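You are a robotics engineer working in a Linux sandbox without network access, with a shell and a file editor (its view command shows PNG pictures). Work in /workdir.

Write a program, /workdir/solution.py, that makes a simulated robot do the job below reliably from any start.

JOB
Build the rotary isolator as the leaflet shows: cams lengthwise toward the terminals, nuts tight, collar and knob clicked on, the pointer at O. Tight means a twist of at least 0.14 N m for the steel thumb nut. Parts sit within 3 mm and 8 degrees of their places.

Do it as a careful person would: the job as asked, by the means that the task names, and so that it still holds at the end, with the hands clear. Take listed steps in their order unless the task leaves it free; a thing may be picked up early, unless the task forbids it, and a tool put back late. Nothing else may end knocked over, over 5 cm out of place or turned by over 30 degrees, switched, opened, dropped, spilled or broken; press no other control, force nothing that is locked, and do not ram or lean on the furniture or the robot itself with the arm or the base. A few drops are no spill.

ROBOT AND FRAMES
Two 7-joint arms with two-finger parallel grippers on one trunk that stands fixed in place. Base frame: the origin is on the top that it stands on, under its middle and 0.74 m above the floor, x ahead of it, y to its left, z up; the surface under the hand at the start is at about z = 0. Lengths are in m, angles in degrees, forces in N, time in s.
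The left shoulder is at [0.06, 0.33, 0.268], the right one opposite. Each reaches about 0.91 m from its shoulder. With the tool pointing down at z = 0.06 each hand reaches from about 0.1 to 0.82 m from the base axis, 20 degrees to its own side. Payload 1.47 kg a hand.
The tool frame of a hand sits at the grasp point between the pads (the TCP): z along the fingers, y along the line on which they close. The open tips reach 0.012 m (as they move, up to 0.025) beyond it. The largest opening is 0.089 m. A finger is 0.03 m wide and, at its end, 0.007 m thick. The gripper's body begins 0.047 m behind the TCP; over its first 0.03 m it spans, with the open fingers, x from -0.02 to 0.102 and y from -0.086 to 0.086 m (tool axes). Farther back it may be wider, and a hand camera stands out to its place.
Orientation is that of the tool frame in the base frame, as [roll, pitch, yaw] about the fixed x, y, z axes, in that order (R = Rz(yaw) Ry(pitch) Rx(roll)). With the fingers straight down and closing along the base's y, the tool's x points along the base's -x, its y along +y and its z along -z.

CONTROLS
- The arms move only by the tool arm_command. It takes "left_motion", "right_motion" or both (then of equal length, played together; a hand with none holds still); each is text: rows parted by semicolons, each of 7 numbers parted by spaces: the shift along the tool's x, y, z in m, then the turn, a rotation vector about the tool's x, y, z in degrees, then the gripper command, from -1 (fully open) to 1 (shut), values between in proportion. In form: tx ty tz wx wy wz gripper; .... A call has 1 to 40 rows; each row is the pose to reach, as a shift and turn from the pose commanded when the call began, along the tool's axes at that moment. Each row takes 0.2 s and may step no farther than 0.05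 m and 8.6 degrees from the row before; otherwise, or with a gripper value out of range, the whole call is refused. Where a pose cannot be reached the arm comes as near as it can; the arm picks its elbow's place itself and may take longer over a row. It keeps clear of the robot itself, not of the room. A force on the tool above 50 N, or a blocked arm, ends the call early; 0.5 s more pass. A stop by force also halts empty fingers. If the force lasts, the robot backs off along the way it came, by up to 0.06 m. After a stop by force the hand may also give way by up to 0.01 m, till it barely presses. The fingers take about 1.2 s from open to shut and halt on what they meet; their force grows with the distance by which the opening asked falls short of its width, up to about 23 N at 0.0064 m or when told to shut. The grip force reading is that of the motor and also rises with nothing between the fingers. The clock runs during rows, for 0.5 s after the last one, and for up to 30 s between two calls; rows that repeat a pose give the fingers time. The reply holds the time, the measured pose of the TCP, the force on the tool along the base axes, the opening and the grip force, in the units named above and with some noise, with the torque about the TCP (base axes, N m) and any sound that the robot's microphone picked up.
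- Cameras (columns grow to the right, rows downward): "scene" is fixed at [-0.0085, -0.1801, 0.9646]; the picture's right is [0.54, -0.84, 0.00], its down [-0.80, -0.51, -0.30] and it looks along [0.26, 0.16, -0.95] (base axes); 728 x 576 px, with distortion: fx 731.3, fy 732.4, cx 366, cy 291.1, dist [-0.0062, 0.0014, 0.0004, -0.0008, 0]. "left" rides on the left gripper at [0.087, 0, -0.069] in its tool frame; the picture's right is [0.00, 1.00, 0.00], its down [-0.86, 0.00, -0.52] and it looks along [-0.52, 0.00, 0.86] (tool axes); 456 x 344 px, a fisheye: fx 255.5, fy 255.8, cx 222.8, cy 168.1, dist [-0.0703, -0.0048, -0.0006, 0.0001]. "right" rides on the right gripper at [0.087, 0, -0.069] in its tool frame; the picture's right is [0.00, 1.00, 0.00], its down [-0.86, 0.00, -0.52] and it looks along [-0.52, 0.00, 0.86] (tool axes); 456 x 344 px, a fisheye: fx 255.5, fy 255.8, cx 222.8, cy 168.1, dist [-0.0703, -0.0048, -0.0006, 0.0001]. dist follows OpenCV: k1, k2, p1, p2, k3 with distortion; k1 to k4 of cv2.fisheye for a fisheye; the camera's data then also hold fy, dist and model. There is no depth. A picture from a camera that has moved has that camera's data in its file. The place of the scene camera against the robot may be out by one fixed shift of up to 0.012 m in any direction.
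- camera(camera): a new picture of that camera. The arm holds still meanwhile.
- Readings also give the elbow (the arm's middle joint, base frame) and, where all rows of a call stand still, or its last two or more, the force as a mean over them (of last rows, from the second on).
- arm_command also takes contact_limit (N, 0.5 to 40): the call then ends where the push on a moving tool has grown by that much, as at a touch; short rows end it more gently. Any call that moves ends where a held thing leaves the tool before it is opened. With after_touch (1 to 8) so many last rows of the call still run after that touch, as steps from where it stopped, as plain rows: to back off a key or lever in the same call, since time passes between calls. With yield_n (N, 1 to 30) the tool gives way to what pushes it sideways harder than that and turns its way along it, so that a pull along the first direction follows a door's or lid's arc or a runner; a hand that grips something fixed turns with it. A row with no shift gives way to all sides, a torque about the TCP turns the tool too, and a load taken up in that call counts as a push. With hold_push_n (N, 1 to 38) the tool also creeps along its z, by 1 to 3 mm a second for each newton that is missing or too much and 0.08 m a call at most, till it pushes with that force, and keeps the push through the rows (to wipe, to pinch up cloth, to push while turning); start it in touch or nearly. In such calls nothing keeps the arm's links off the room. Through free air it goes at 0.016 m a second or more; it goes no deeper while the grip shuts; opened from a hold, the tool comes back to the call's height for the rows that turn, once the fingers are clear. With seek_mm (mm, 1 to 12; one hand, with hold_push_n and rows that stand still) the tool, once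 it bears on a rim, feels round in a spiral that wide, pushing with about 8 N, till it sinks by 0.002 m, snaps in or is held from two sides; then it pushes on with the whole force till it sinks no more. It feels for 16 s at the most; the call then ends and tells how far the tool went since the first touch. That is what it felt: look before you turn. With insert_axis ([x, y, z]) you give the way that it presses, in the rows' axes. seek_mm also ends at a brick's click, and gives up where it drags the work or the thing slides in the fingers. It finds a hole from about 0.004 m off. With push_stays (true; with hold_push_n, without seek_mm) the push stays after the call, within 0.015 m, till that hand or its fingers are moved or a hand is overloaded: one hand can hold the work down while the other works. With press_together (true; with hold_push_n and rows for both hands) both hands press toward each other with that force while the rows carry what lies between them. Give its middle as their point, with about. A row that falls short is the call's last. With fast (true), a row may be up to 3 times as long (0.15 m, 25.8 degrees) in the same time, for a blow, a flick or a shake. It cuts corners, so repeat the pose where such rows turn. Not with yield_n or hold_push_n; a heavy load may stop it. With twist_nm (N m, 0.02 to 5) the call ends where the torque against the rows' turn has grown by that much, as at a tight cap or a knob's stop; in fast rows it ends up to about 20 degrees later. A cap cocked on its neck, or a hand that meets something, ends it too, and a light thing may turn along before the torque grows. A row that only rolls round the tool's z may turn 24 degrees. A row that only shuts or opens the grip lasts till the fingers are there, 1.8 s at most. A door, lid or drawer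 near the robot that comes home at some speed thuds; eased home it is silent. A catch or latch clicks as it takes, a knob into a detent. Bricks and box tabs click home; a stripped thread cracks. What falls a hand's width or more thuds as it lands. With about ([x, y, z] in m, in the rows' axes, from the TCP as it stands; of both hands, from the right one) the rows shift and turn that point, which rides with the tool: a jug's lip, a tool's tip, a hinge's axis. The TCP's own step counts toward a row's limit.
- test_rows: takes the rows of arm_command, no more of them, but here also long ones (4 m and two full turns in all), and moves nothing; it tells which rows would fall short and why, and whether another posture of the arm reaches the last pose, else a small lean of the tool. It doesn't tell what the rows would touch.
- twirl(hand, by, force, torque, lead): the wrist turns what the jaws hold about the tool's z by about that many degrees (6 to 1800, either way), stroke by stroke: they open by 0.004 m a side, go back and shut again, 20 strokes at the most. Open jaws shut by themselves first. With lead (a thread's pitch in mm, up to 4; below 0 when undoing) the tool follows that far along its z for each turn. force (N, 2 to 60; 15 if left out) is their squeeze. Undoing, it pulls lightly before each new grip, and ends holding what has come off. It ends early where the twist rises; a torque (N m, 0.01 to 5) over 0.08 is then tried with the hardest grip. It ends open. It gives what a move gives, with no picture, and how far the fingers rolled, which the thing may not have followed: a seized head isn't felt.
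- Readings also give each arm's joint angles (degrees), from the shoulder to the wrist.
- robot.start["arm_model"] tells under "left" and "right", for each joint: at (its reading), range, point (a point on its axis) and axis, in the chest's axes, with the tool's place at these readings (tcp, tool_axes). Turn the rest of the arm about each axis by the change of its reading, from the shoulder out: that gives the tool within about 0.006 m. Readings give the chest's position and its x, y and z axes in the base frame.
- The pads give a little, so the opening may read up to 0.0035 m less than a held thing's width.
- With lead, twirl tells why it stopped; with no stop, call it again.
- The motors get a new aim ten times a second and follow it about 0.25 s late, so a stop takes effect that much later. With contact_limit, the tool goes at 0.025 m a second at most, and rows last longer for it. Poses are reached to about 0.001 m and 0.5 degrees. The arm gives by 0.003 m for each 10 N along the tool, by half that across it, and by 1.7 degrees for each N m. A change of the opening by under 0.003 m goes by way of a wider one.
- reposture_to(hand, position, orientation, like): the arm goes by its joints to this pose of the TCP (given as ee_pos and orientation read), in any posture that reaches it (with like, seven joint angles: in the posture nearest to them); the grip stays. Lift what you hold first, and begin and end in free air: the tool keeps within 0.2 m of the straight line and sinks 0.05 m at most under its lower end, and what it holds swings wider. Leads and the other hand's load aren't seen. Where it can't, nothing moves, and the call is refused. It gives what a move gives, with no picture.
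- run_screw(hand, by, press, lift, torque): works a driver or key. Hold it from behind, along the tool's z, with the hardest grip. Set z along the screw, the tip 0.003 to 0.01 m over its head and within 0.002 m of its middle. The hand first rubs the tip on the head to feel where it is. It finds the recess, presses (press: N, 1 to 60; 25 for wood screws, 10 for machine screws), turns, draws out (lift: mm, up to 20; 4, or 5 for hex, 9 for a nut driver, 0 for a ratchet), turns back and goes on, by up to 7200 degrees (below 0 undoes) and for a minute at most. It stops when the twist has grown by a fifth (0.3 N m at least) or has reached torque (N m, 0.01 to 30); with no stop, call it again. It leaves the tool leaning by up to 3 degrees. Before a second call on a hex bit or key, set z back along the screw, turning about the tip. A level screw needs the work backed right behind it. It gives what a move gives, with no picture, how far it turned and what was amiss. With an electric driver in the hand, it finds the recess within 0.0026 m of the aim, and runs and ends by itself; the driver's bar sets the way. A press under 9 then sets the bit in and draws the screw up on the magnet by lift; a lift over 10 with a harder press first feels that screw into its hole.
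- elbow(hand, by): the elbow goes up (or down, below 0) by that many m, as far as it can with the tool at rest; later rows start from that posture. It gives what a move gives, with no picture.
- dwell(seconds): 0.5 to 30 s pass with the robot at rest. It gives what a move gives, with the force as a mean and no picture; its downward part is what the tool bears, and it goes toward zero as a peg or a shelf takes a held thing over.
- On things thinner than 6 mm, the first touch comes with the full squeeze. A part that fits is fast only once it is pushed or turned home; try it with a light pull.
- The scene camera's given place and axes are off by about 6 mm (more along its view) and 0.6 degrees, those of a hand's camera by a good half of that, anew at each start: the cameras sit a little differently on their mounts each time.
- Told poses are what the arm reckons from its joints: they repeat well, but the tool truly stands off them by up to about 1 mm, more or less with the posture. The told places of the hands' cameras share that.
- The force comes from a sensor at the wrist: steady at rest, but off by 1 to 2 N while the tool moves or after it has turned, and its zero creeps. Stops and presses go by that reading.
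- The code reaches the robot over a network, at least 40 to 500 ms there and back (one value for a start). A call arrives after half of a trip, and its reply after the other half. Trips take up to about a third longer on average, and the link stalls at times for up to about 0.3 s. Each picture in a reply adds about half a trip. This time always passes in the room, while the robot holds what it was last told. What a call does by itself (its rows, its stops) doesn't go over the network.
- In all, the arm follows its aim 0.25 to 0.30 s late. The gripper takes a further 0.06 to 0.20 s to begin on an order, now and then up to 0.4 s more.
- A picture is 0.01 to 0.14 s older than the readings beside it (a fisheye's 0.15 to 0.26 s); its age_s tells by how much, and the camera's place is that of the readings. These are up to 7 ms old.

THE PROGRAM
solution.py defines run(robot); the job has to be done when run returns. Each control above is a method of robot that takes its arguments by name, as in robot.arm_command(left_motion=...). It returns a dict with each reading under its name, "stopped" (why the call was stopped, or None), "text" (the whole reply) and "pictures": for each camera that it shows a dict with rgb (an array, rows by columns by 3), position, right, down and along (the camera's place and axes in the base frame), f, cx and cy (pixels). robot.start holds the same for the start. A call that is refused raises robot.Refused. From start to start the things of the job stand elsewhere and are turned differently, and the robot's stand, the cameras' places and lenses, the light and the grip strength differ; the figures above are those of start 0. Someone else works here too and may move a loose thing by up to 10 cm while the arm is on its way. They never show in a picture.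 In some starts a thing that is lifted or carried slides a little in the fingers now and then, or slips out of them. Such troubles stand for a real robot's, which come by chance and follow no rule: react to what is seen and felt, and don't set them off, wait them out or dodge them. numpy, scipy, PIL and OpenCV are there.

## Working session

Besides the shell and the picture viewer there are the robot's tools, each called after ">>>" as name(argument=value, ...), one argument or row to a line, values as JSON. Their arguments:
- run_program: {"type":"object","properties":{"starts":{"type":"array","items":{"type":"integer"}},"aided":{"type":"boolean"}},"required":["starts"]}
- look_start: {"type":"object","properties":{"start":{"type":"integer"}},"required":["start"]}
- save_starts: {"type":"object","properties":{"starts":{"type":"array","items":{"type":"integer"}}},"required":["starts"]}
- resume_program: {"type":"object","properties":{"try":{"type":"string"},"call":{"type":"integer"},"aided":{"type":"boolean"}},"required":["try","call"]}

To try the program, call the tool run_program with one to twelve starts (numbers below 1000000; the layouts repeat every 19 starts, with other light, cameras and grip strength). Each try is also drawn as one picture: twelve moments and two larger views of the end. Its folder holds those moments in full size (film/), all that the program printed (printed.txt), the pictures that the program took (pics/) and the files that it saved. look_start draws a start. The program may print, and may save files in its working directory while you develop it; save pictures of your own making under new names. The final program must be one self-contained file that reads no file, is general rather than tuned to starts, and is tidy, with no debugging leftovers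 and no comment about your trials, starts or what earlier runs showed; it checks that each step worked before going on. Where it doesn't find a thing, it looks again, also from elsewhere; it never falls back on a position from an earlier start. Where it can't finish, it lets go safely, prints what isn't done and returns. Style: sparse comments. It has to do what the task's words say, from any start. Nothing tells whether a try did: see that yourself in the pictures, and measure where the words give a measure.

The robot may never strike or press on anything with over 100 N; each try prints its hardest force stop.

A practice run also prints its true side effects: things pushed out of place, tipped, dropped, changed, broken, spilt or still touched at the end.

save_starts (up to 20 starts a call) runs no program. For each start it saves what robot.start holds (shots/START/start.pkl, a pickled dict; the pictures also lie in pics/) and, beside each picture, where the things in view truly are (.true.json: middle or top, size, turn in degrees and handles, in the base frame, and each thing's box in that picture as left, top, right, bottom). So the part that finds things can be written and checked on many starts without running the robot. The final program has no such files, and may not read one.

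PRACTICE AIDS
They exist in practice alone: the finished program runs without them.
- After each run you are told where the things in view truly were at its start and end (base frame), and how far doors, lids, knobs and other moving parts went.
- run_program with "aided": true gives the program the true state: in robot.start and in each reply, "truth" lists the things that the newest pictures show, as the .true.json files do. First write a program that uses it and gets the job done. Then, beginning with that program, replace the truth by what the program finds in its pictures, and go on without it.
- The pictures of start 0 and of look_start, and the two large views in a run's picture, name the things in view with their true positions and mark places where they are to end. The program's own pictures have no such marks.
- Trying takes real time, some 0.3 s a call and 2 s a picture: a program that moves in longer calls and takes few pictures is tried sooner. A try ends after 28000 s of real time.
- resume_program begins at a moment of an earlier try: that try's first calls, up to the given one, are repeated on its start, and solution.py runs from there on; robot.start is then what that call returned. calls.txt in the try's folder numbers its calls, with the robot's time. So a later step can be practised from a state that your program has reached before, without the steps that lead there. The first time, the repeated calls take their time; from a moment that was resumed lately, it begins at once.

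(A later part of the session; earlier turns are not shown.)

```bash
cd /workdir; awk 'length>125' solution.py | wc -l; grep -c "truth\|open(\|pickle" solution.py; tail -12 solution.py; cp solution.py final_042.py; cp -r dev dev_042
```

```text
0
0
            except (Trouble, self.robot.Refused) as trouble:
                print("While clearing the hands: %s." % trouble)


def run(robot):
    job = Job(robot)
    try:
        job.build()
        print("The isolator is built.")
    except (Trouble, robot.Refused) as trouble:
        print("Stopped: %s. Not done: %s." % (trouble, ", ".join(job.wanted)))
    job.clear_hands()
```

>>> run_program(
  starts=[83,84,85,86,87,88,89,90,91,92,93,94],
)

```text
start 83: the program ran to its end; ended at 924 s after 506 calls; force stops 0; side effects: none; picture: runs/042_start83/film.png
truly, at the start (base frame, m): square spindle middle [0.415, -0.045, 0.046], turned -90.0 degrees; brown contact wafer middle [0.495, 0.35, 0.007], turned 141.0 degrees; white cam middle [0.16, 0.025, 0.007], turned -100.0 degrees; black contact wafer middle [0.228, 0.225, 0.007], turned 153.0 degrees; white cam middle [0.182, -0.093, 0.007], turned -6.0 degrees; grey contact wafer middle [0.3, 0.376, 0.007], turned -88.0 degrees; white cam middle [0.121, -0.244, 0.007], turned 100.0 degrees; top plate middle [0.442, 0.078, 0.004], turned 16.0 degrees; brass bush middle [0.224, 0.07, 0.008], turned 100.0 degrees; steel thumb nut middle [0.371, -0.136, 0.007], turned 135.0 degrees; steel thumb nut middle [0.349, -0.243, 0.007], turned 175.0 degrees; orange collar middle [0.282, -0.049, 0.011], turned -113.0 degrees; red pointer knob middle [0.423, -0.262, 0.016], turned -37.0 degrees; red lead middle [0.342, -0.33, 0.003]; detent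 hub middle [0.325, 0.07, 0.012], turned to 0.0 degrees (shut 0.0, open 90.0); leaflet middle [0.615, 0.032, 0.133], turned -88.0 degrees
truly, at the end (base frame, m): square spindle middle [0.325, 0.07, 0.05], turned -90.0 degrees; brown contact wafer middle [0.325, 0.07, 0.027], turned -90.0 degrees; black contact wafer middle [0.325, 0.07, 0.041], turned 90.0 degrees; grey contact wafer middle [0.325, 0.07, 0.055], turned 90.0 degrees; top plate middle [0.325, 0.07, 0.066], turned 90.0 degrees; brass bush middle [0.325, 0.07, 0.07], turned 139.0 degrees; steel thumb nut middle [0.325, 0.032, 0.077], turned 169.0 degrees; steel thumb nut middle [0.325, 0.108, 0.077], turned -131.0 degrees; orange collar middle [0.325, 0.07, 0.081], turned -90.0 degrees; yellow plug middle [0.223, -0.404, 0.006], turned -90.0 degrees; yellow plug middle [0.223, -0.452, 0.006], turned -90.0 degrees; yellow lead middle [0.342, -0.428, 0.003]; red plug middle [0.223, -0.354, 0.006], turned -90.0 degrees; red lead middle [0.342, -0.33, 0.003]; red plug middle [0.223, -0.306, 0.006], turned -90.0 degrees; wiring chart middle [0.559, -0.64, 0.133], turned -90.0 degrees
truly, parts that move: detent hub turns from 0 (shut) to 90 (open) degrees: 0 at the start, 0 to 0 on the way, 0 at the end
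Trying again: the top plate slipped out of the fingers.
The isolator is built.

start 84: the program ran to its end; ended at 959 s after 501 calls; force stops 1, the hardest at 50 N; side effects: none; picture: runs/042_start84/film.png
truly, at the start (base frame, m): square spindle middle [0.415, -0.145, 0.046], turned -90.0 degrees; brown contact wafer middle [0.454, 0.183, 0.007], turned 86.0 degrees; white cam middle [0.25, -0.112, 0.007], turned 131.0 degrees; black contact wafer middle [0.172, 0.132, 0.007], turned -70.0 degrees; white cam middle [0.134, -0.13, 0.007], turned -90.0 degrees; grey contact wafer middle [0.284, 0.128, 0.007], turned 22.0 degrees; white cam middle [0.236, -0.279, 0.007], turned -47.0 degrees; top plate middle [0.177, -0.039, 0.004], turned 87.0 degrees; brass bush middle [0.407, -0.082, 0.008], turned -46.0 degrees; steel thumb nut middle [0.359, -0.164, 0.007], turned -140.0 degrees; steel thumb nut middle [0.307, -0.363, 0.007], turned 74.0 degrees; orange collar middle [0.34, -0.252, 0.011], turned 58.0 degrees; red pointer knob middle [0.369, -0.367, 0.016], turned -141.0 degrees; leaflet middle [0.573, -0.102, 0.133], turned -84.0 degrees; detent hub middle [0.325, -0.03, 0.012], turned to 0.0 degrees (shut 0.0, open 90.0); yellow lead middle [0.342, -0.528, 0.003]
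truly, at the end (base frame, m): square spindle middle [0.325, -0.03, 0.05], turned -87.0 degrees; brown contact wafer middle [0.325, -0.031, 0.027], turned -90.0 degrees; white cam middle [0.325, -0.03, 0.055], turned -87.0 degrees; black contact wafer middle [0.325, -0.031, 0.041], turned -90.0 degrees; grey contact wafer middle [0.325, -0.031, 0.055], turned -90.0 degrees; top plate middle [0.325, -0.03, 0.066], turned 90.0 degrees; brass bush middle [0.326, -0.03, 0.07], turned 36.0 degrees; steel thumb nut middle [0.325, 0.008, 0.077], turned -88.0 degrees; steel thumb nut middle [0.325, -0.068, 0.077], turned 95.0 degrees; orange collar middle [0.325, -0.03, 0.081], turned -90.0 degrees; red pointer knob middle [0.325, -0.03, 0.097], turned -90.0 degrees; red plug middle [0.223, -0.406, 0.006], turned -90.0 degrees; red plug middle [0.223, -0.454, 0.006], turned -90.0 degrees; red lead middle [0.342, -0.43, 0.003]; yellow plug middle [0.223, -0.504, 0.006], turned -90.0 degrees; yellow lead middle [0.342, -0.528, 0.003]
truly, parts that move: detent hub turns from 0 (shut) to 90 (open) degrees: 0 at the start, 0 to 0 on the way, 0 at the end
The isolator is built.

start 85: the program ran to its end; ended at 918 s after 490 calls; force stops 0; side effects: none; picture: runs/042_start85/film.png
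truly, at the start (base frame, m): square spindle middle [0.365, -0.045, 0.046], turned -90.0 degrees; brown contact wafer middle [0.418, 0.265, 0.007], turned -35.0 degrees; white cam middle [0.193, -0.05, 0.007], turned 65.0 degrees; black contact wafer middle [0.073, 0.199, 0.007], turned -58.0 degrees; white cam middle [0.102, -0.041, 0.007], turned 34.0 degrees; grey contact wafer middle [0.255, 0.263, 0.007], turned -55.0 degrees; white cam middle [0.102, -0.171, 0.007], turned 132.0 degrees; top plate middle [0.136, 0.065, 0.004], turned 86.0 degrees; brass bush middle [0.35, 0.059, 0.008], turned 167.0 degrees; steel thumb nut middle [0.281, -0.066, 0.007], turned -56.0 degrees; steel thumb nut middle [0.228, -0.227, 0.007], turned -49.0 degrees; orange collar middle [0.363, -0.158, 0.011], turned -112.0 degrees; red pointer knob middle [0.375, -0.263, 0.016], turned -3.0 degrees; leaflet middle [0.536, -0.014, 0.133], turned -88.0 degrees; red lead middle [0.292, -0.33, 0.003]; detent hub middle [0.275, 0.07, 0.012], turned to 0.0 degrees (shut 0.0, open 90.0)
truly, at the end (base frame, m): square spindle middle [0.275, 0.07, 0.05], turned -89.0 degrees; brown contact wafer middle [0.275, 0.07, 0.027], turned 90.0 degrees; black contact wafer middle [0.275, 0.07, 0.041], turned -90.0 degrees; grey contact wafer middle [0.275, 0.07, 0.055], turned -90.0 degrees; top plate middle [0.275, 0.07, 0.066], turned 90.0 degrees; brass bush middle [0.276, 0.07, 0.07], turned 77.0 degrees; steel thumb nut middle [0.275, 0.032, 0.077], turned -29.0 degrees; steel thumb nut middle [0.275, 0.108, 0.077], turned -36.0 degrees; orange collar middle [0.275, 0.07, 0.081], turned -90.0 degrees; red pointer knob middle [0.275, 0.07, 0.097], turned -90.0 degrees; yellow lead middle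 [0.292, -0.428, 0.003]; yellow plug middle [0.173, -0.404, 0.006], turned -90.0 degrees; red lead middle [0.292, -0.33, 0.003]; yellow plug middle [0.173, -0.452, 0.006], turned -90.0 degrees; red plug middle [0.173, -0.354, 0.006], turned -90.0 degrees; red plug middle [0.173, -0.306, 0.006], turned -90.0 degrees
truly, parts that move: detent hub turns from 0 (shut) to 90 (open) degrees: 0 at the start, 0 to 0 on the way, 0 at the end
The isolator is built.

start 86: the program ran to its end; ended at 864 s after 496 calls; force stops 0; side effects: none; picture: runs/042_start86/film.png
truly, at the start (base frame, m): square spindle middle [0.415, -0.145, 0.046], turned -90.0 degrees; brown contact wafer middle [0.403, 0.213, 0.007], turned -69.0 degrees; white cam middle [0.241, -0.173, 0.007], turned 25.0 degrees; black contact wafer middle [0.213, 0.092, 0.007], turned -139.0 degrees; white cam middle [0.147, -0.174, 0.007], turned -4.0 degrees; grey contact wafer middle [0.277, 0.225, 0.007], turned 167.0 degrees; white cam middle [0.241, -0.262, 0.007], turned -144.0 degrees; top plate middle [0.187, -0.039, 0.004], turned 59.0 degrees; brass bush middle [0.427, 0.038, 0.008], turned 170.0 degrees; steel thumb nut middle [0.348, -0.172, 0.007], turned 148.0 degrees; steel thumb nut middle [0.225, -0.356, 0.007], turned -50.0 degrees; orange collar middle [0.416, -0.219, 0.011], turned 22.0 degrees; red pointer knob middle [0.453, -0.316, 0.016], turned 160.0 degrees; leaflet middle [0.601, -0.024, 0.133], turned -83.0 degrees; red lead middle [0.342, -0.43, 0.003]; detent hub middle [0.325, -0.03, 0.012], turned to 0.0 degrees (shut 0.0, open 90.0)
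truly, at the end (base frame, m): square spindle middle [0.325, -0.03, 0.05], turned -90.0 degrees; brown contact wafer middle [0.326, -0.03, 0.027], turned -90.0 degrees; black contact wafer middle [0.325, -0.03, 0.041], turned -90.0 degrees; grey contact wafer middle [0.325, -0.03, 0.055], turned 90.0 degrees; top plate middle [0.325, -0.03, 0.066], turned 90.0 degrees; brass bush middle [0.325, -0.03, 0.07], turned 138.0 degrees; steel thumb nut middle [0.325, 0.008, 0.077], turned 179.0 degrees; steel thumb nut middle [0.325, -0.068, 0.077], turned 19.0 degrees; orange collar middle [0.325, -0.03, 0.081], turned -90.0 degrees; red pointer knob middle [0.325, -0.03, 0.097], turned -90.0 degrees; red plug middle [0.223, -0.406, 0.006], turned -90.0 degrees; red plug middle [0.223, -0.454, 0.006], turned -90.0 degrees; red lead middle [0.342, -0.43, 0.003]; yellow plug middle [0.223, -0.504, 0.006], turned -90.0 degrees; yellow lead middle [0.342, -0.528, 0.003]; yellow plug middle [0.223, -0.552, 0.006], turned -90.0 degrees
truly, parts that move: detent hub turns from 0 (shut) to 90 (open) degrees: 0 at the start, 0 to 0 on the way, -0 at the end
The isolator is built.

start 87: the program ran to its end; ended at 1192 s after 633 calls; force stops 0; side effects: none; picture: runs/042_start87/film.png
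truly, at the start (base frame, m): square spindle middle [0.415, 0.005, 0.046], turned -90.0 degrees; brown contact wafer middle [0.422, 0.106, 0.007], turned 82.0 degrees; white cam middle [0.28, -0.016, 0.007], turned 124.0 degrees; black contact wafer middle [0.121, 0.215, 0.007], turned -73.0 degrees; white cam middle [0.143, -0.017, 0.007], turned 92.0 degrees; grey contact wafer middle [0.189, 0.071, 0.007], turned -57.0 degrees; white cam middle [0.153, -0.202, 0.007], turned -178.0 degrees; top plate middle [0.329, 0.295, 0.004], turned -103.0 degrees; brass bush middle [0.2, -0.013, 0.008], turned -127.0 degrees; steel thumb nut middle [0.423, -0.097, 0.007], turned -46.0 degrees; steel thumb nut middle [0.312, -0.198, 0.007], turned -156.0 degrees; orange collar middle [0.342, -0.013, 0.011], turned -91.0 degrees; red pointer knob middle [0.516, -0.166, 0.016], turned 146.0 degrees; red lead middle [0.342, -0.28, 0.003]; yellow lead middle [0.342, -0.378, 0.003]; red plug middle [0.223, -0.256, 0.006], turned -90.0 degrees
truly, at the end (base frame, m): square spindle middle [0.325, 0.12, 0.05], turned -89.0 degrees; brown contact wafer middle [0.325, 0.12, 0.027], turned 90.0 degrees; black contact wafer middle [0.325, 0.12, 0.041], turned -90.0 degrees; grey contact wafer middle [0.325, 0.12, 0.055], turned -90.0 degrees; top plate middle [0.325, 0.12, 0.066], turned 90.0 degrees; brass bush middle [0.325, 0.12, 0.07], turned -167.0 degrees; steel thumb nut middle [0.325, 0.158, 0.077], turned 14.0 degrees; steel thumb nut middle [0.325, 0.082, 0.077], turned 68.0 degrees; orange collar middle [0.325, 0.12, 0.081], turned -90.0 degrees; red pointer knob middle [0.325, 0.12, 0.097], turned -90.0 degrees; yellow plug middle [0.223, -0.402, 0.006], turned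 -90.0 degrees; yellow plug middle [0.223, -0.354, 0.006], turned -90.0 degrees; yellow lead middle [0.342, -0.378, 0.003]; red plug middle [0.223, -0.304, 0.006], turned -90.0 degrees; red lead middle [0.342, -0.28, 0.003]; red plug middle [0.223, -0.256, 0.006], turned -90.0 degrees
truly, parts that move: detent hub turns from 0 (shut) to 90 (open) degrees: 0 at the start, 0 to 0 on the way, 0 at the end
Trying again: the black wafer slipped out of the fingers.
Trying again: the nut slipped out of the fingers.
Trying again: the knob slipped out of the fingers.
The isolator is built.

start 88: the program ran to its end; ended at 772 s after 459 calls; force stops 0; side effects: none; picture: runs/042_start88/film.png
truly, at the start (base frame, m): square spindle middle [0.415, -0.095, 0.046], turned -90.0 degrees; brown contact wafer middle [0.197, 0.057, 0.007], turned 153.0 degrees; white cam middle [0.132, -0.041, 0.007], turned -128.0 degrees; black contact wafer middle [0.172, 0.237, 0.007], turned -71.0 degrees; white cam middle [0.217, -0.129, 0.007], turned 18.0 degrees; grey contact wafer middle [0.426, 0.247, 0.007], turned 86.0 degrees; white cam middle [0.249, -0.267, 0.007], turned 40.0 degrees; top plate middle [0.447, 0.031, 0.004], turned -64.0 degrees; brass bush middle [0.48, -0.274, 0.008], turned -176.0 degrees; steel thumb nut middle [0.294, -0.21, 0.007], turned -5.0 degrees; steel thumb nut middle [0.323, -0.307, 0.007], turned 143.0 degrees; orange collar middle [0.425, -0.179, 0.011], turned -61.0 degrees; red pointer knob middle [0.417, -0.295, 0.016], turned 102.0 degrees; red lead middle [0.342, -0.38, 0.003]; yellow lead middle [0.342, -0.478, 0.003]; red plug middle [0.223, -0.356, 0.006], turned -90.0 degrees
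truly, at the end (base frame, m): square spindle middle [0.325, 0.02, 0.05], turned -90.0 degrees; brown contact wafer middle [0.325, 0.02, 0.027], turned 90.0 degrees; black contact wafer middle [0.325, 0.02, 0.041], turned -90.0 degrees; grey contact wafer middle [0.325, 0.02, 0.055], turned 90.0 degrees; white cam middle [0.325, 0.02, 0.055], turned 90.0 degrees; top plate middle [0.325, 0.02, 0.066], turned -90.0 degrees; steel thumb nut middle [0.325, 0.058, 0.077], turned 31.0 degrees; steel thumb nut middle [0.325, -0.018, 0.077], turned -152.0 degrees; orange collar middle [0.325, 0.02, 0.081], turned -90.0 degrees; red pointer knob middle [0.325, 0.02, 0.097], turned -90.0 degrees; red plug middle [0.223, -0.404, 0.006], turned -90.0 degrees; yellow plug middle [0.223, -0.454, 0.006], turned -90.0 degrees; red plug middle [0.223, -0.356, 0.006], turned -90.0 degrees; red lead middle [0.342, -0.38, 0.003]; yellow plug middle [0.223, -0.502, 0.006], turned -90.0 degrees; yellow lead middle [0.342, -0.478, 0.003]
truly, parts that move: detent hub turns from 0 (shut) to 90 (open) degrees: 0 at the start, 0 to 0 on the way, 0 at the end
The isolator is built.

start 89: the program ran to its end; ended at 309 s after 185 calls; force stops 0; side effects: none; picture: runs/042_start89/film.png
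truly, at the start (base frame, m): square spindle middle [0.365, -0.045, 0.046], turned -90.0 degrees; brown contact wafer middle [0.444, 0.351, 0.007], turned 168.0 degrees; white cam middle [0.149, -0.084, 0.007], turned 19.0 degrees; black contact wafer middle [0.026, 0.217, 0.007], turned -47.0 degrees; white cam middle [0.132, -0.018, 0.007], turned -174.0 degrees; grey contact wafer middle [0.275, 0.286, 0.007], turned -82.0 degrees; white cam middle [0.215, -0.235, 0.007], turned -134.0 degrees; top plate middle [0.401, 0.047, 0.004], turned 81.0 degrees; brass bush middle [0.143, 0.095, 0.008], turned -95.0 degrees; steel thumb nut middle [0.25, -0.075, 0.007], turned -135.0 degrees; steel thumb nut middle [0.271, -0.162, 0.007], turned 19.0 degrees; orange collar middle [0.374, -0.16, 0.011], turned -72.0 degrees; red pointer knob middle [0.425, -0.306, 0.016], turned -170.0 degrees; leaflet middle [0.557, 0.029, 0.133], turned -87.0 degrees; red lead middle [0.292, -0.33, 0.003]; detent hub middle [0.275, 0.07, 0.012], turned to 0.0 degrees (shut 0.0, open 90.0)
truly, at the end (base frame, m): square spindle middle [0.275, 0.07, 0.05], turned -90.0 degrees; brown contact wafer middle [0.275, 0.07, 0.027], turned 90.0 degrees; white cam middle [0.275, 0.07, 0.027], turned 90.0 degrees; black contact wafer middle [0.029, 0.272, 0.007], turned -45.0 degrees; white cam middle [0.275, 0.07, 0.041], turned -90.0 degrees; grey contact wafer middle [0.275, 0.286, 0.007], turned -82.0 degrees; white cam middle [0.215, -0.235, 0.007], turned -134.0 degrees; top plate middle [0.401, 0.047, 0.004], turned 81.0 degrees; brass bush middle [0.143, 0.095, 0.008], turned -95.0 degrees; steel thumb nut middle [0.25, -0.075, 0.007], turned -135.0 degrees; steel thumb nut middle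 [0.271, -0.162, 0.007], turned 19.0 degrees; orange collar middle [0.374, -0.16, 0.011], turned -72.0 degrees; red pointer knob middle [0.425, -0.306, 0.016], turned -170.0 degrees; yellow lead middle [0.292, -0.428, 0.003]; yellow plug middle [0.173, -0.404, 0.006], turned -90.0 degrees; red lead middle [0.292, -0.33, 0.003]
truly, parts that move: detent hub turns from 0 (shut) to 90 (open) degrees: 0 at the start, 0 to 0 on the way, 0 at the end
Stopped: the black wafer is out of reach. Not done: black wafer, cam, grey wafer, top plate, bush, nut, nut, collar, knob.

start 90: the program ran to its end; ended at 1043 s after 551 calls; force stops 0; side effects: none; picture: runs/042_start90/film.png
truly, at the start (base frame, m): square spindle middle [0.415, -0.095, 0.046], turned -90.0 degrees; brown contact wafer middle [0.319, 0.221, 0.007], turned 93.0 degrees; white cam middle [0.209, -0.103, 0.007], turned 29.0 degrees; black contact wafer middle [0.156, 0.15, 0.007], turned -56.0 degrees; white cam middle [0.362, -0.103, 0.007], turned 43.0 degrees; grey contact wafer middle [0.199, 0.038, 0.007], turned -174.0 degrees; white cam middle [0.098, -0.116, 0.007], turned 140.0 degrees; top plate middle [0.424, -0.019, 0.004], turned -92.0 degrees; brass bush middle [0.253, 0.151, 0.008], turned 102.0 degrees; steel thumb nut middle [0.269, -0.083, 0.007], turned -27.0 degrees; steel thumb nut middle [0.295, -0.29, 0.007], turned -47.0 degrees; orange collar middle [0.413, -0.18, 0.011], turned -58.0 degrees; red pointer knob middle [0.422, -0.312, 0.016], turned 164.0 degrees; leaflet middle [0.595, 0.023, 0.133], turned -98.0 degrees; detent hub middle [0.325, 0.02, 0.012], turned to 0.0 degrees (shut 0.0, open 90.0); red lead middle [0.342, -0.38, 0.003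]
truly, at the end (base frame, m): square spindle middle [0.325, 0.02, 0.05], turned -90.0 degrees; brown contact wafer middle [0.325, 0.021, 0.027], turned 90.0 degrees; black contact wafer middle [0.325, 0.02, 0.041], turned 90.0 degrees; grey contact wafer middle [0.325, 0.02, 0.055], turned -90.0 degrees; top plate middle [0.325, 0.021, 0.066], turned 90.0 degrees; brass bush middle [0.325, 0.021, 0.07], turned 26.0 degrees; steel thumb nut middle [0.325, -0.018, 0.077], turned 39.0 degrees; steel thumb nut middle [0.325, 0.058, 0.077], turned 8.0 degrees; orange collar middle [0.325, 0.021, 0.081], turned -90.0 degrees; red pointer knob middle [0.325, 0.02, 0.097], turned -90.0 degrees; red plug middle [0.223, -0.404, 0.006], turned -90.0 degrees; yellow plug middle [0.223, -0.454, 0.006], turned -90.0 degrees; red plug middle [0.223, -0.356, 0.006], turned -90.0 degrees; red lead middle [0.342, -0.38, 0.003]; yellow plug middle [0.223, -0.502, 0.006], turned -90.0 degrees; yellow lead middle [0.342, -0.478, 0.003]
truly, parts that move: detent hub turns from 0 (shut) to 90 (open) degrees: 0 at the start, 0 to 0 on the way, 0 at the end
The isolator is built.

start 91: the program ran to its end; ended at 1273 s after 607 calls; force stops 0; side effects: none; picture: runs/042_start91/film.png
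truly, at the start (base frame, m): square spindle middle [0.315, -0.145, 0.046], turned -90.0 degrees; brown contact wafer middle [0.398, 0.232, 0.007], turned 90.0 degrees; white cam middle [0.157, 0.001, 0.007], turned -118.0 degrees; black contact wafer middle [0.092, 0.133, 0.007], turned 36.0 degrees; white cam middle [0.093, -0.066, 0.007], turned 92.0 degrees; grey contact wafer middle [0.238, 0.121, 0.007], turned 111.0 degrees; white cam middle [0.117, -0.159, 0.007], turned 159.0 degrees; top plate middle [0.328, 0.076, 0.004], turned -90.0 degrees; brass bush middle [0.372, -0.087, 0.008], turned -95.0 degrees; steel thumb nut middle [0.2, -0.121, 0.007], turned 10.0 degrees; steel thumb nut middle [0.179, -0.225, 0.007], turned 17.0 degrees; orange collar middle [0.35, -0.214, 0.011], turned -93.0 degrees; red pointer knob middle [0.273, -0.352, 0.016], turned 118.0 degrees; leaflet middle [0.515, -0.128, 0.133], turned -87.0 degrees; detent hub middle [0.225, -0.03, 0.012], turned to 0.0 degrees (shut 0.0, open 90.0); red lead middle [0.242, -0.43, 0.003]
truly, at the end (base frame, m): square spindle middle [0.225, -0.03, 0.05], turned -90.0 degrees; brown contact wafer middle [0.225, -0.029, 0.027], turned 90.0 degrees; black contact wafer middle [0.225, -0.03, 0.041], turned 90.0 degrees; grey contact wafer middle [0.225, -0.03, 0.055], turned 90.0 degrees; top plate middle [0.225, -0.03, 0.066], turned -90.0 degrees; brass bush middle [0.225, -0.03, 0.07], turned -140.0 degrees; steel thumb nut middle [0.225, 0.008, 0.077], turned 4.0 degrees; steel thumb nut middle [0.225, -0.068, 0.077], turned 90.0 degrees; orange collar middle [0.225, -0.03, 0.081], turned -89.0 degrees; red pointer knob middle [0.225, -0.03, 0.097], turned -89.0 degrees; red lead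 middle [0.242, -0.43, 0.003]; yellow lead middle [0.242, -0.528, 0.003]; red plug middle [0.123, -0.406, 0.006], turned -90.0 degrees; red plug middle [0.123, -0.454, 0.006], turned -90.0 degrees; yellow plug middle [0.123, -0.504, 0.006], turned -90.0 degrees; yellow plug middle [0.123, -0.552, 0.006], turned -90.0 degrees
truly, parts that move: detent hub turns from 0 (shut) to 90 (open) degrees: 0 at the start, 0 to 0 on the way, 0 at the end
The isolator is built.

start 92: the program ran to its end; ended at 934 s after 497 calls; force stops 0; side effects: none; picture: runs/042_start92/film.png
truly, at the start (base frame, m): square spindle middle [0.415, 0.005, 0.046], turned -90.0 degrees; brown contact wafer middle [0.501, 0.351, 0.007], turned 93.0 degrees; white cam middle [0.117, -0.019, 0.007], turned -39.0 degrees; black contact wafer middle [0.188, 0.269, 0.007], turned -178.0 degrees; white cam middle [0.181, -0.026, 0.007], turned -25.0 degrees; grey contact wafer middle [0.402, 0.279, 0.007], turned -90.0 degrees; white cam middle [0.27, -0.095, 0.007], turned -111.0 degrees; top plate middle [0.44, 0.125, 0.004], turned -148.0 degrees; brass bush middle [0.202, 0.167, 0.008], turned 52.0 degrees; steel thumb nut middle [0.336, -0.007, 0.007], turned -112.0 degrees; steel thumb nut middle [0.242, 0.016, 0.007], turned -95.0 degrees; orange collar middle [0.425, -0.079, 0.011], turned -80.0 degrees; red pointer knob middle [0.463, -0.223, 0.016], turned 82.0 degrees; detent hub middle [0.325, 0.12, 0.012], turned to 0.0 degrees (shut 0.0, open 90.0); red lead middle [0.342, -0.28, 0.003]; leaflet middle [0.614, 0.068, 0.133], turned -91.0 degrees
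truly, at the end (base frame, m): square spindle middle [0.325, 0.12, 0.05], turned -90.0 degrees; brown contact wafer middle [0.325, 0.12, 0.027], turned -90.0 degrees; black contact wafer middle [0.325, 0.12, 0.041], turned 90.0 degrees; grey contact wafer middle [0.325, 0.12, 0.055], turned -90.0 degrees; top plate middle [0.325, 0.12, 0.066], turned -90.0 degrees; brass bush middle [0.325, 0.12, 0.07], turned 25.0 degrees; steel thumb nut middle [0.325, 0.158, 0.077], turned -178.0 degrees; steel thumb nut middle [0.325, 0.082, 0.077], turned -150.0 degrees; orange collar middle [0.325, 0.12, 0.081], turned -90.0 degrees; red pointer knob middle [0.325, 0.12, 0.097], turned -90.0 degrees; yellow plug middle [0.223, -0.402, 0.006], turned -90.0 degrees; yellow plug middle [0.223, -0.354, 0.006], turned -90.0 degrees; yellow lead middle [0.342, -0.378, 0.003]; red plug middle [0.223, -0.304, 0.006], turned -90.0 degrees; red lead middle [0.342, -0.28, 0.003]; red plug middle [0.223, -0.256, 0.006], turned -90.0 degrees
truly, parts that move: detent hub turns from 0 (shut) to 90 (open) degrees: 0 at the start, 0 to 0 on the way, 0 at the end
The isolator is built.

start 93: the program ran to its end; ended at 1056 s after 545 calls; force stops 0; side effects: none; picture: runs/042_start93/film.png
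truly, at the start (base frame, m): square spindle middle [0.415, -0.095, 0.046], turned -90.0 degrees; brown contact wafer middle [0.464, 0.268, 0.007], turned 64.0 degrees; white cam middle [0.205, -0.065, 0.007], turned 42.0 degrees; black contact wafer middle [0.136, 0.21, 0.007], turned -130.0 degrees; white cam middle [0.148, -0.044, 0.007], turned -40.0 degrees; grey contact wafer middle [0.226, 0.043, 0.007], turned 134.0 degrees; white cam middle [0.207, -0.238, 0.007], turned 145.0 degrees; top plate middle [0.356, 0.23, 0.004], turned 59.0 degrees; brass bush middle [0.124, -0.127, 0.008], turned -144.0 degrees; steel thumb nut middle [0.315, -0.139, 0.007], turned -2.0 degrees; steel thumb nut middle [0.332, -0.201, 0.007], turned 49.0 degrees; orange collar middle [0.44, -0.179, 0.011], turned -76.0 degrees; red pointer knob middle [0.41, -0.304, 0.016], turned -138.0 degrees; detent hub middle [0.325, 0.02, 0.012], turned to 0.0 degrees (shut 0.0, open 90.0); red lead middle [0.342, -0.38, 0.003]; leaflet middle [0.606, -0.051, 0.133], turned -95.0 degrees
truly, at the end (base frame, m): square spindle middle [0.325, 0.02, 0.05], turned -90.0 degrees; brown contact wafer middle [0.325, 0.02, 0.027], turned 89.0 degrees; black contact wafer middle [0.325, 0.02, 0.041], turned 89.0 degrees; grey contact wafer middle [0.325, 0.021, 0.055], turned 90.0 degrees; white cam middle [0.325, 0.02, 0.055], turned 90.0 degrees; top plate middle [0.325, 0.02, 0.066], turned -90.0 degrees; brass bush middle [0.326, 0.02, 0.07], turned -129.0 degrees; steel thumb nut middle [0.325, -0.018, 0.077], turned 38.0 degrees; steel thumb nut middle [0.325, 0.058, 0.077], turned 84.0 degrees; orange collar middle [0.325, 0.02, 0.081], turned -90.0 degrees; red plug middle [0.223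, -0.404, 0.006], turned -90.0 degrees; yellow plug middle [0.223, -0.454, 0.006], turned -90.0 degrees; red plug middle [0.223, -0.356, 0.006], turned -90.0 degrees; red lead middle [0.342, -0.38, 0.003]; yellow plug middle [0.223, -0.502, 0.006], turned -90.0 degrees; yellow lead middle [0.342, -0.478, 0.003]
truly, parts that move: detent hub turns from 0 (shut) to 90 (open) degrees: 0 at the start, 0 to 0 on the way, 0 at the end
Trying again: the grey wafer slipped out of the fingers.
Trying again: the top plate slipped out of the fingers.
The isolator is built.

start 94: the program ran to its end; ended at 811 s after 458 calls; force stops 0; side effects: none; picture: runs/042_start94/film.png
truly, at the start (base frame, m): square spindle middle [0.415, 0.005, 0.046], turned -90.0 degrees; brown contact wafer middle [0.418, 0.384, 0.007], turned 5.0 degrees; white cam middle [0.304, -0.001, 0.007], turned 93.0 degrees; black contact wafer middle [0.203, 0.119, 0.007], turned -68.0 degrees; white cam middle [0.141, 0.034, 0.007], turned 174.0 degrees; grey contact wafer middle [0.26, 0.321, 0.007], turned 47.0 degrees; white cam middle [0.245, -0.192, 0.007], turned 105.0 degrees; top plate middle [0.437, 0.209, 0.004], turned 129.0 degrees; brass bush middle [0.166, 0.228, 0.008], turned -174.0 degrees; steel thumb nut middle [0.356, -0.094, 0.007], turned -87.0 degrees; steel thumb nut middle [0.291, -0.142, 0.007], turned -174.0 degrees; orange collar middle [0.435, -0.071, 0.011], turned -46.0 degrees; red pointer knob middle [0.364, -0.177, 0.016], turned -87.0 degrees; red lead middle [0.342, -0.28, 0.003]; detent hub middle [0.325, 0.12, 0.012], turned to 0.0 degrees (shut 0.0, open 90.0); leaflet middle [0.606, 0.121, 0.133], turned -90.0 degrees
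truly, at the end (base frame, m): square spindle middle [0.325, 0.12, 0.05], turned -90.0 degrees; brown contact wafer middle [0.325, 0.12, 0.027], turned -91.0 degrees; black contact wafer middle [0.325, 0.12, 0.041], turned -90.0 degrees; grey contact wafer middle [0.325, 0.12, 0.055], turned -90.0 degrees; top plate middle [0.325, 0.12, 0.066], turned -90.0 degrees; brass bush middle [0.325, 0.12, 0.07], turned 110.0 degrees; steel thumb nut middle [0.325, 0.158, 0.077], turned -62.0 degrees; steel thumb nut middle [0.325, 0.082, 0.077], turned -153.0 degrees; orange collar middle [0.325, 0.12, 0.081], turned -90.0 degrees; red pointer knob middle [0.325, 0.12, 0.097], turned -90.0 degrees; yellow plug middle [0.223, -0.402, 0.006], turned -90.0 degrees; yellow plug middle [0.223, -0.354, 0.006], turned -90.0 degrees; yellow lead middle [0.342, -0.378, 0.003]; red plug middle [0.223, -0.304, 0.006], turned -90.0 degrees; red lead middle [0.342, -0.28, 0.003]; red plug middle [0.223, -0.256, 0.006], turned -90.0 degrees
truly, parts that move: detent hub turns from 0 (shut) to 90 (open) degrees: 0 at the start, 0 to 0 on the way, 0 at the end
The isolator is built.
```

```bash
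cd /workdir; python3 -c "
from PIL import Image, ImageDraw
import glob
W=Image.new('RGB',(456*3,344*4))
i=0
for s in range(83,95):
    fs=sorted(glob.glob('runs/042_start%d/pics/*.png'%s))
    im=Image.open(fs[-1]); ImageDraw.Draw(im).text((4,4),str(s),fill=(255,255,0))
    W.paste(im,((i%3)*456,(i//3)*344)); i+=1
W.save('/tmp/a.png')
"; tail -32 runs/042_start89/calls.txt | tr '\n' ';'; ls runs/042_start89/pics | grep png | tail -12
```

```text
154 256.4 s camera;155 257.2 s test_rows;156 262.1 s arm_command;157 262.1 s camera;158 263.4 s arm_command;159 264.7 s arm_command;160 266.1 s arm_command;161 266.1 s camera;162 267.8 s arm_command;163 269.6 s arm_command;164 269.6 s camera;165 270.9 s arm_command;166 277.8 s arm_command;167 279.3 s arm_command;168 280.7 s arm_command;169 280.8 s camera;170 285.0 s arm_command;171 286.1 s reposture_to;172 286.2 s test_rows;173 286.2 s test_rows;174 290.2 s arm_command;175 290.2 s camera;176 291.0 s test_rows;177 296.9 s arm_command;178 297.0 s camera;179 298.6 s arm_command;180 298.6 s test_rows;181 300.4 s arm_command;182 300.5 s camera;183 302.8 s test_rows;184 305.8 s arm_command;185 308.8 s reposture_to;160_left.png
164_right.png
168_right.png
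172_right.png
182_right.png
185_right.png
190_right.png
193_right.png
199_right.png
205_left.png
209_left.png
213_left.png
```

View /tmp/a.png

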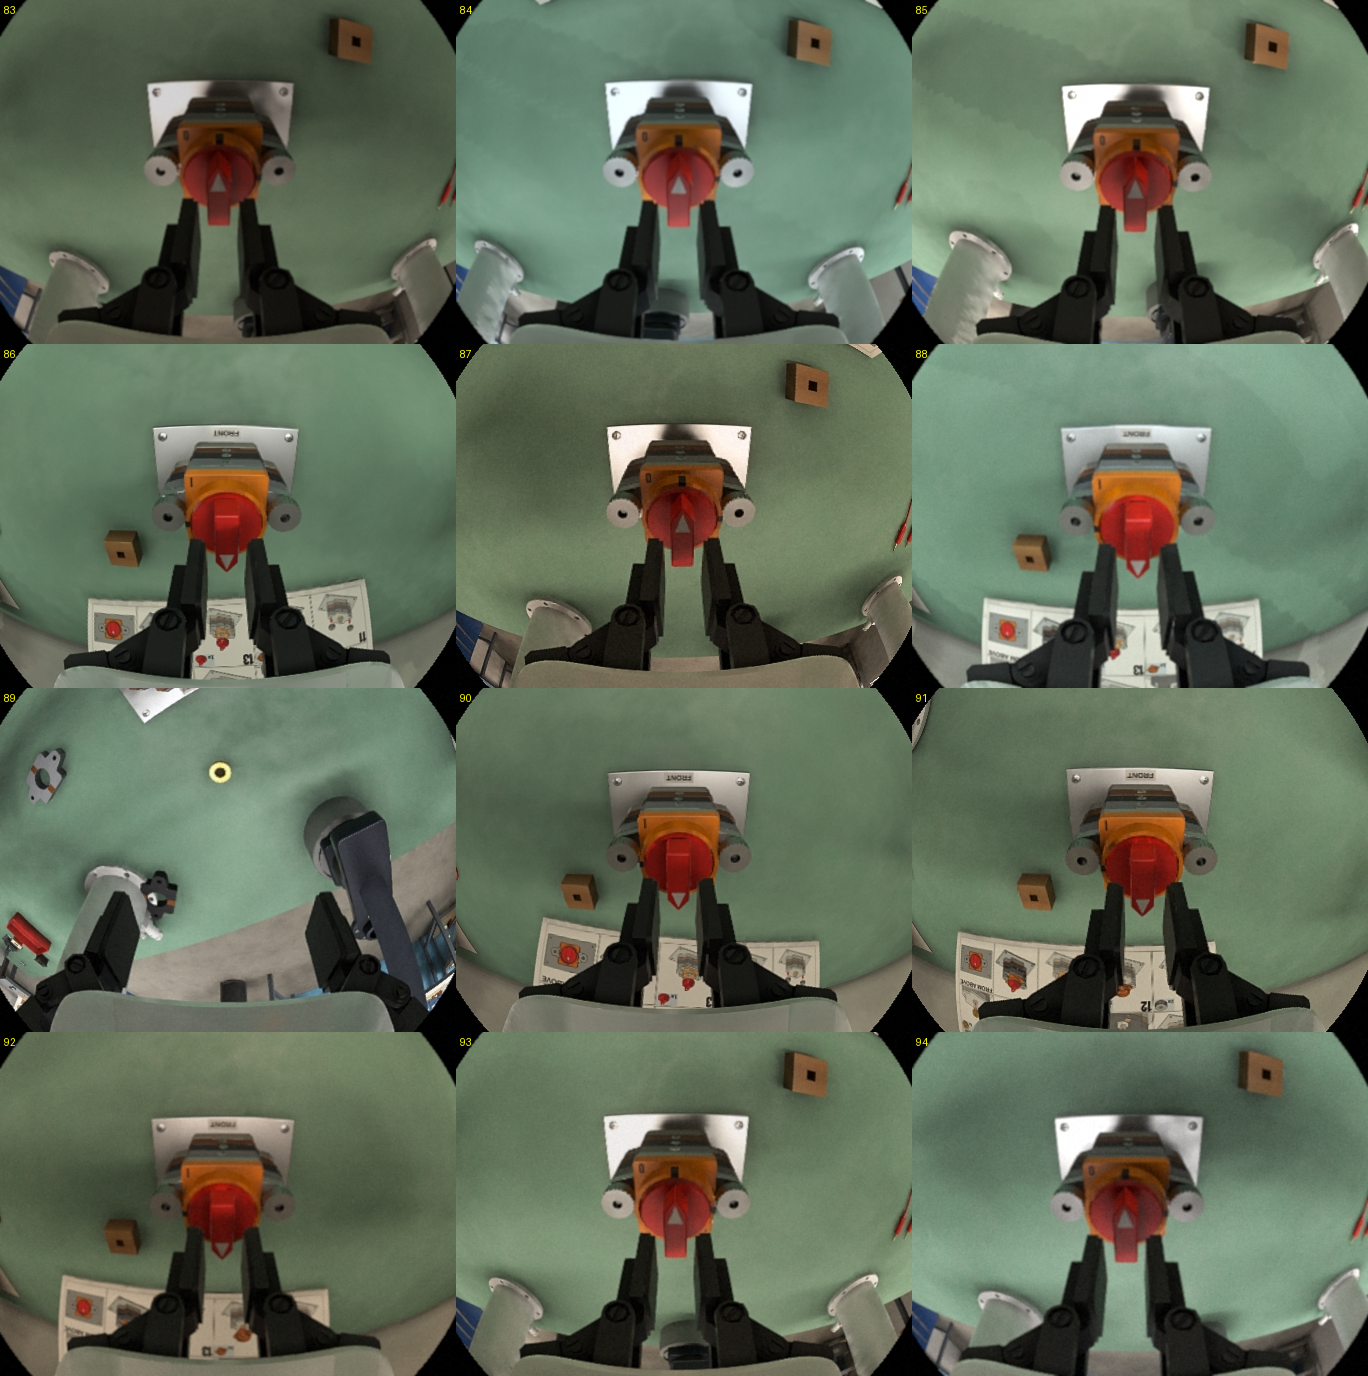

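View /workdir/runs/042_start89/film.png

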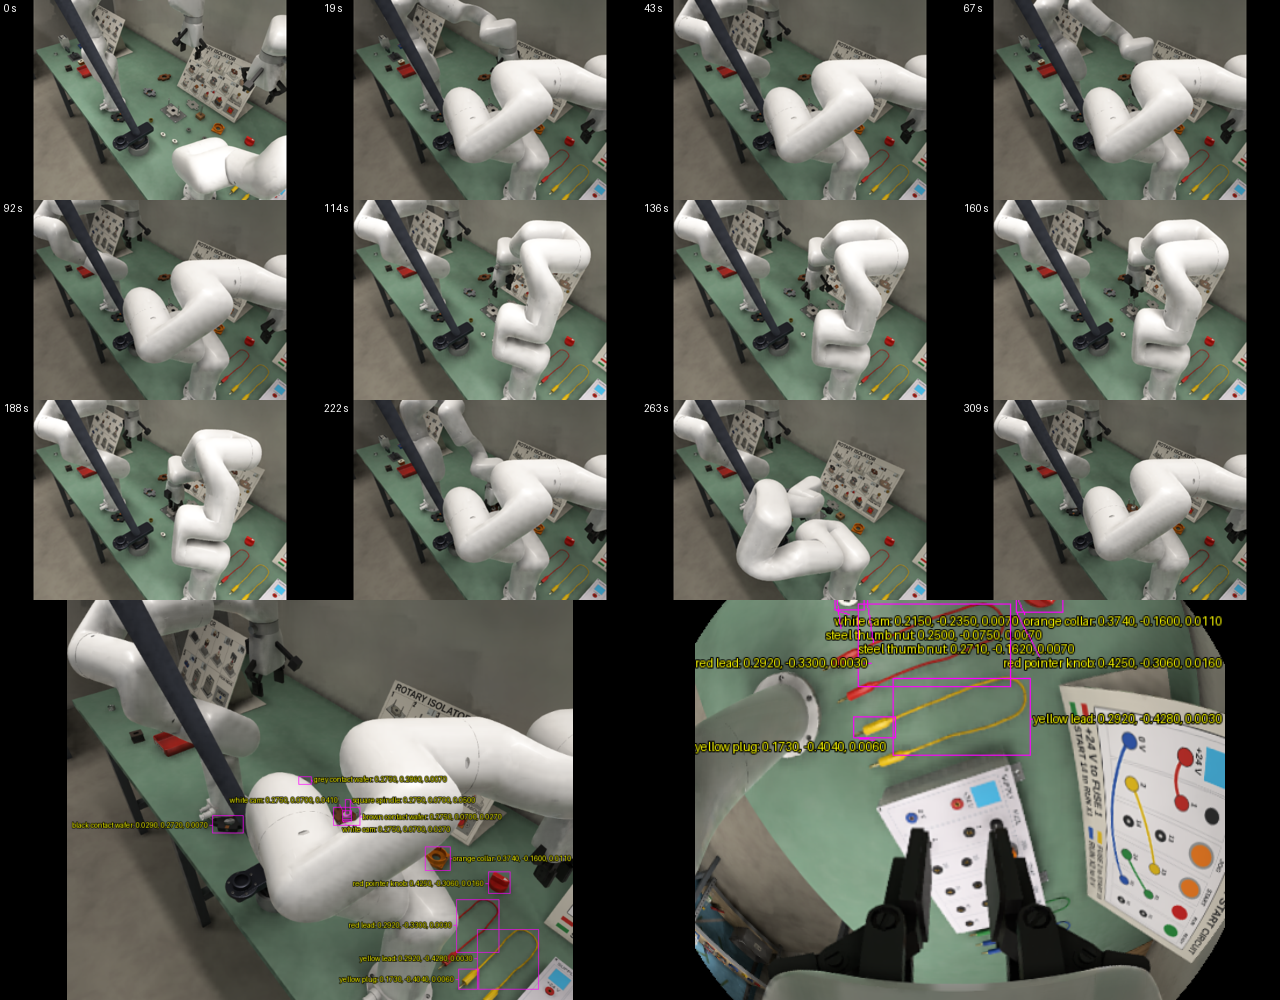

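```bash
cd /workdir; python3 - <<'E'
from PIL import Image, ImageDraw
import glob, json
def sheet(s, lo, hi, out):
    fs=[f for f in sorted(glob.glob('runs/042_start%d/pics/*.png'%s)) if lo<int(f.split('/')[-1][:3])<hi]
    n=8
    W=Image.new('RGB',(228*n,172*((len(fs)+n-1)//n)))
    for i,f in enumerate(fs):
        im=Image.open(f).resize((228,172)); ImageDraw.Draw(im).text((2,2),'%d '%s+f.split('/')[-1][:5],fill=(255,255,0))
        W.paste(im,((i%n)*228,(i//n)*172))
    return W
a=sheet(87,150,290,0); b=sheet(93,190,330,0)
W=Image.new('RGB',(a.width,a.height+b.height)); W.paste(a,(0,0)); W.paste(b,(0,a.height)); W.save('/tmp/a.png')
sheet(84,100,370,0).save('/tmp/b.png')
E
grep -v "arm_command$\|camera$\|test_rows$" runs/042_start84/calls.txt | head -30; cat runs/042_start84/printed.txt
```

```text
1 5.4 s reposture_to
2 8.2 s reposture_to
32 59.5 s reposture_to
106 177.4 s reposture_to
126 222.7 s reposture_to
146 259.7 s reposture_to
206 358.8 s reposture_to
324 577.3 s twirl
344 629.2 s twirl
364 683.4 s twirl
384 738.1 s twirl
455 886.3 s twirl
501 958.8 s reposture_to
The isolator is built.
```

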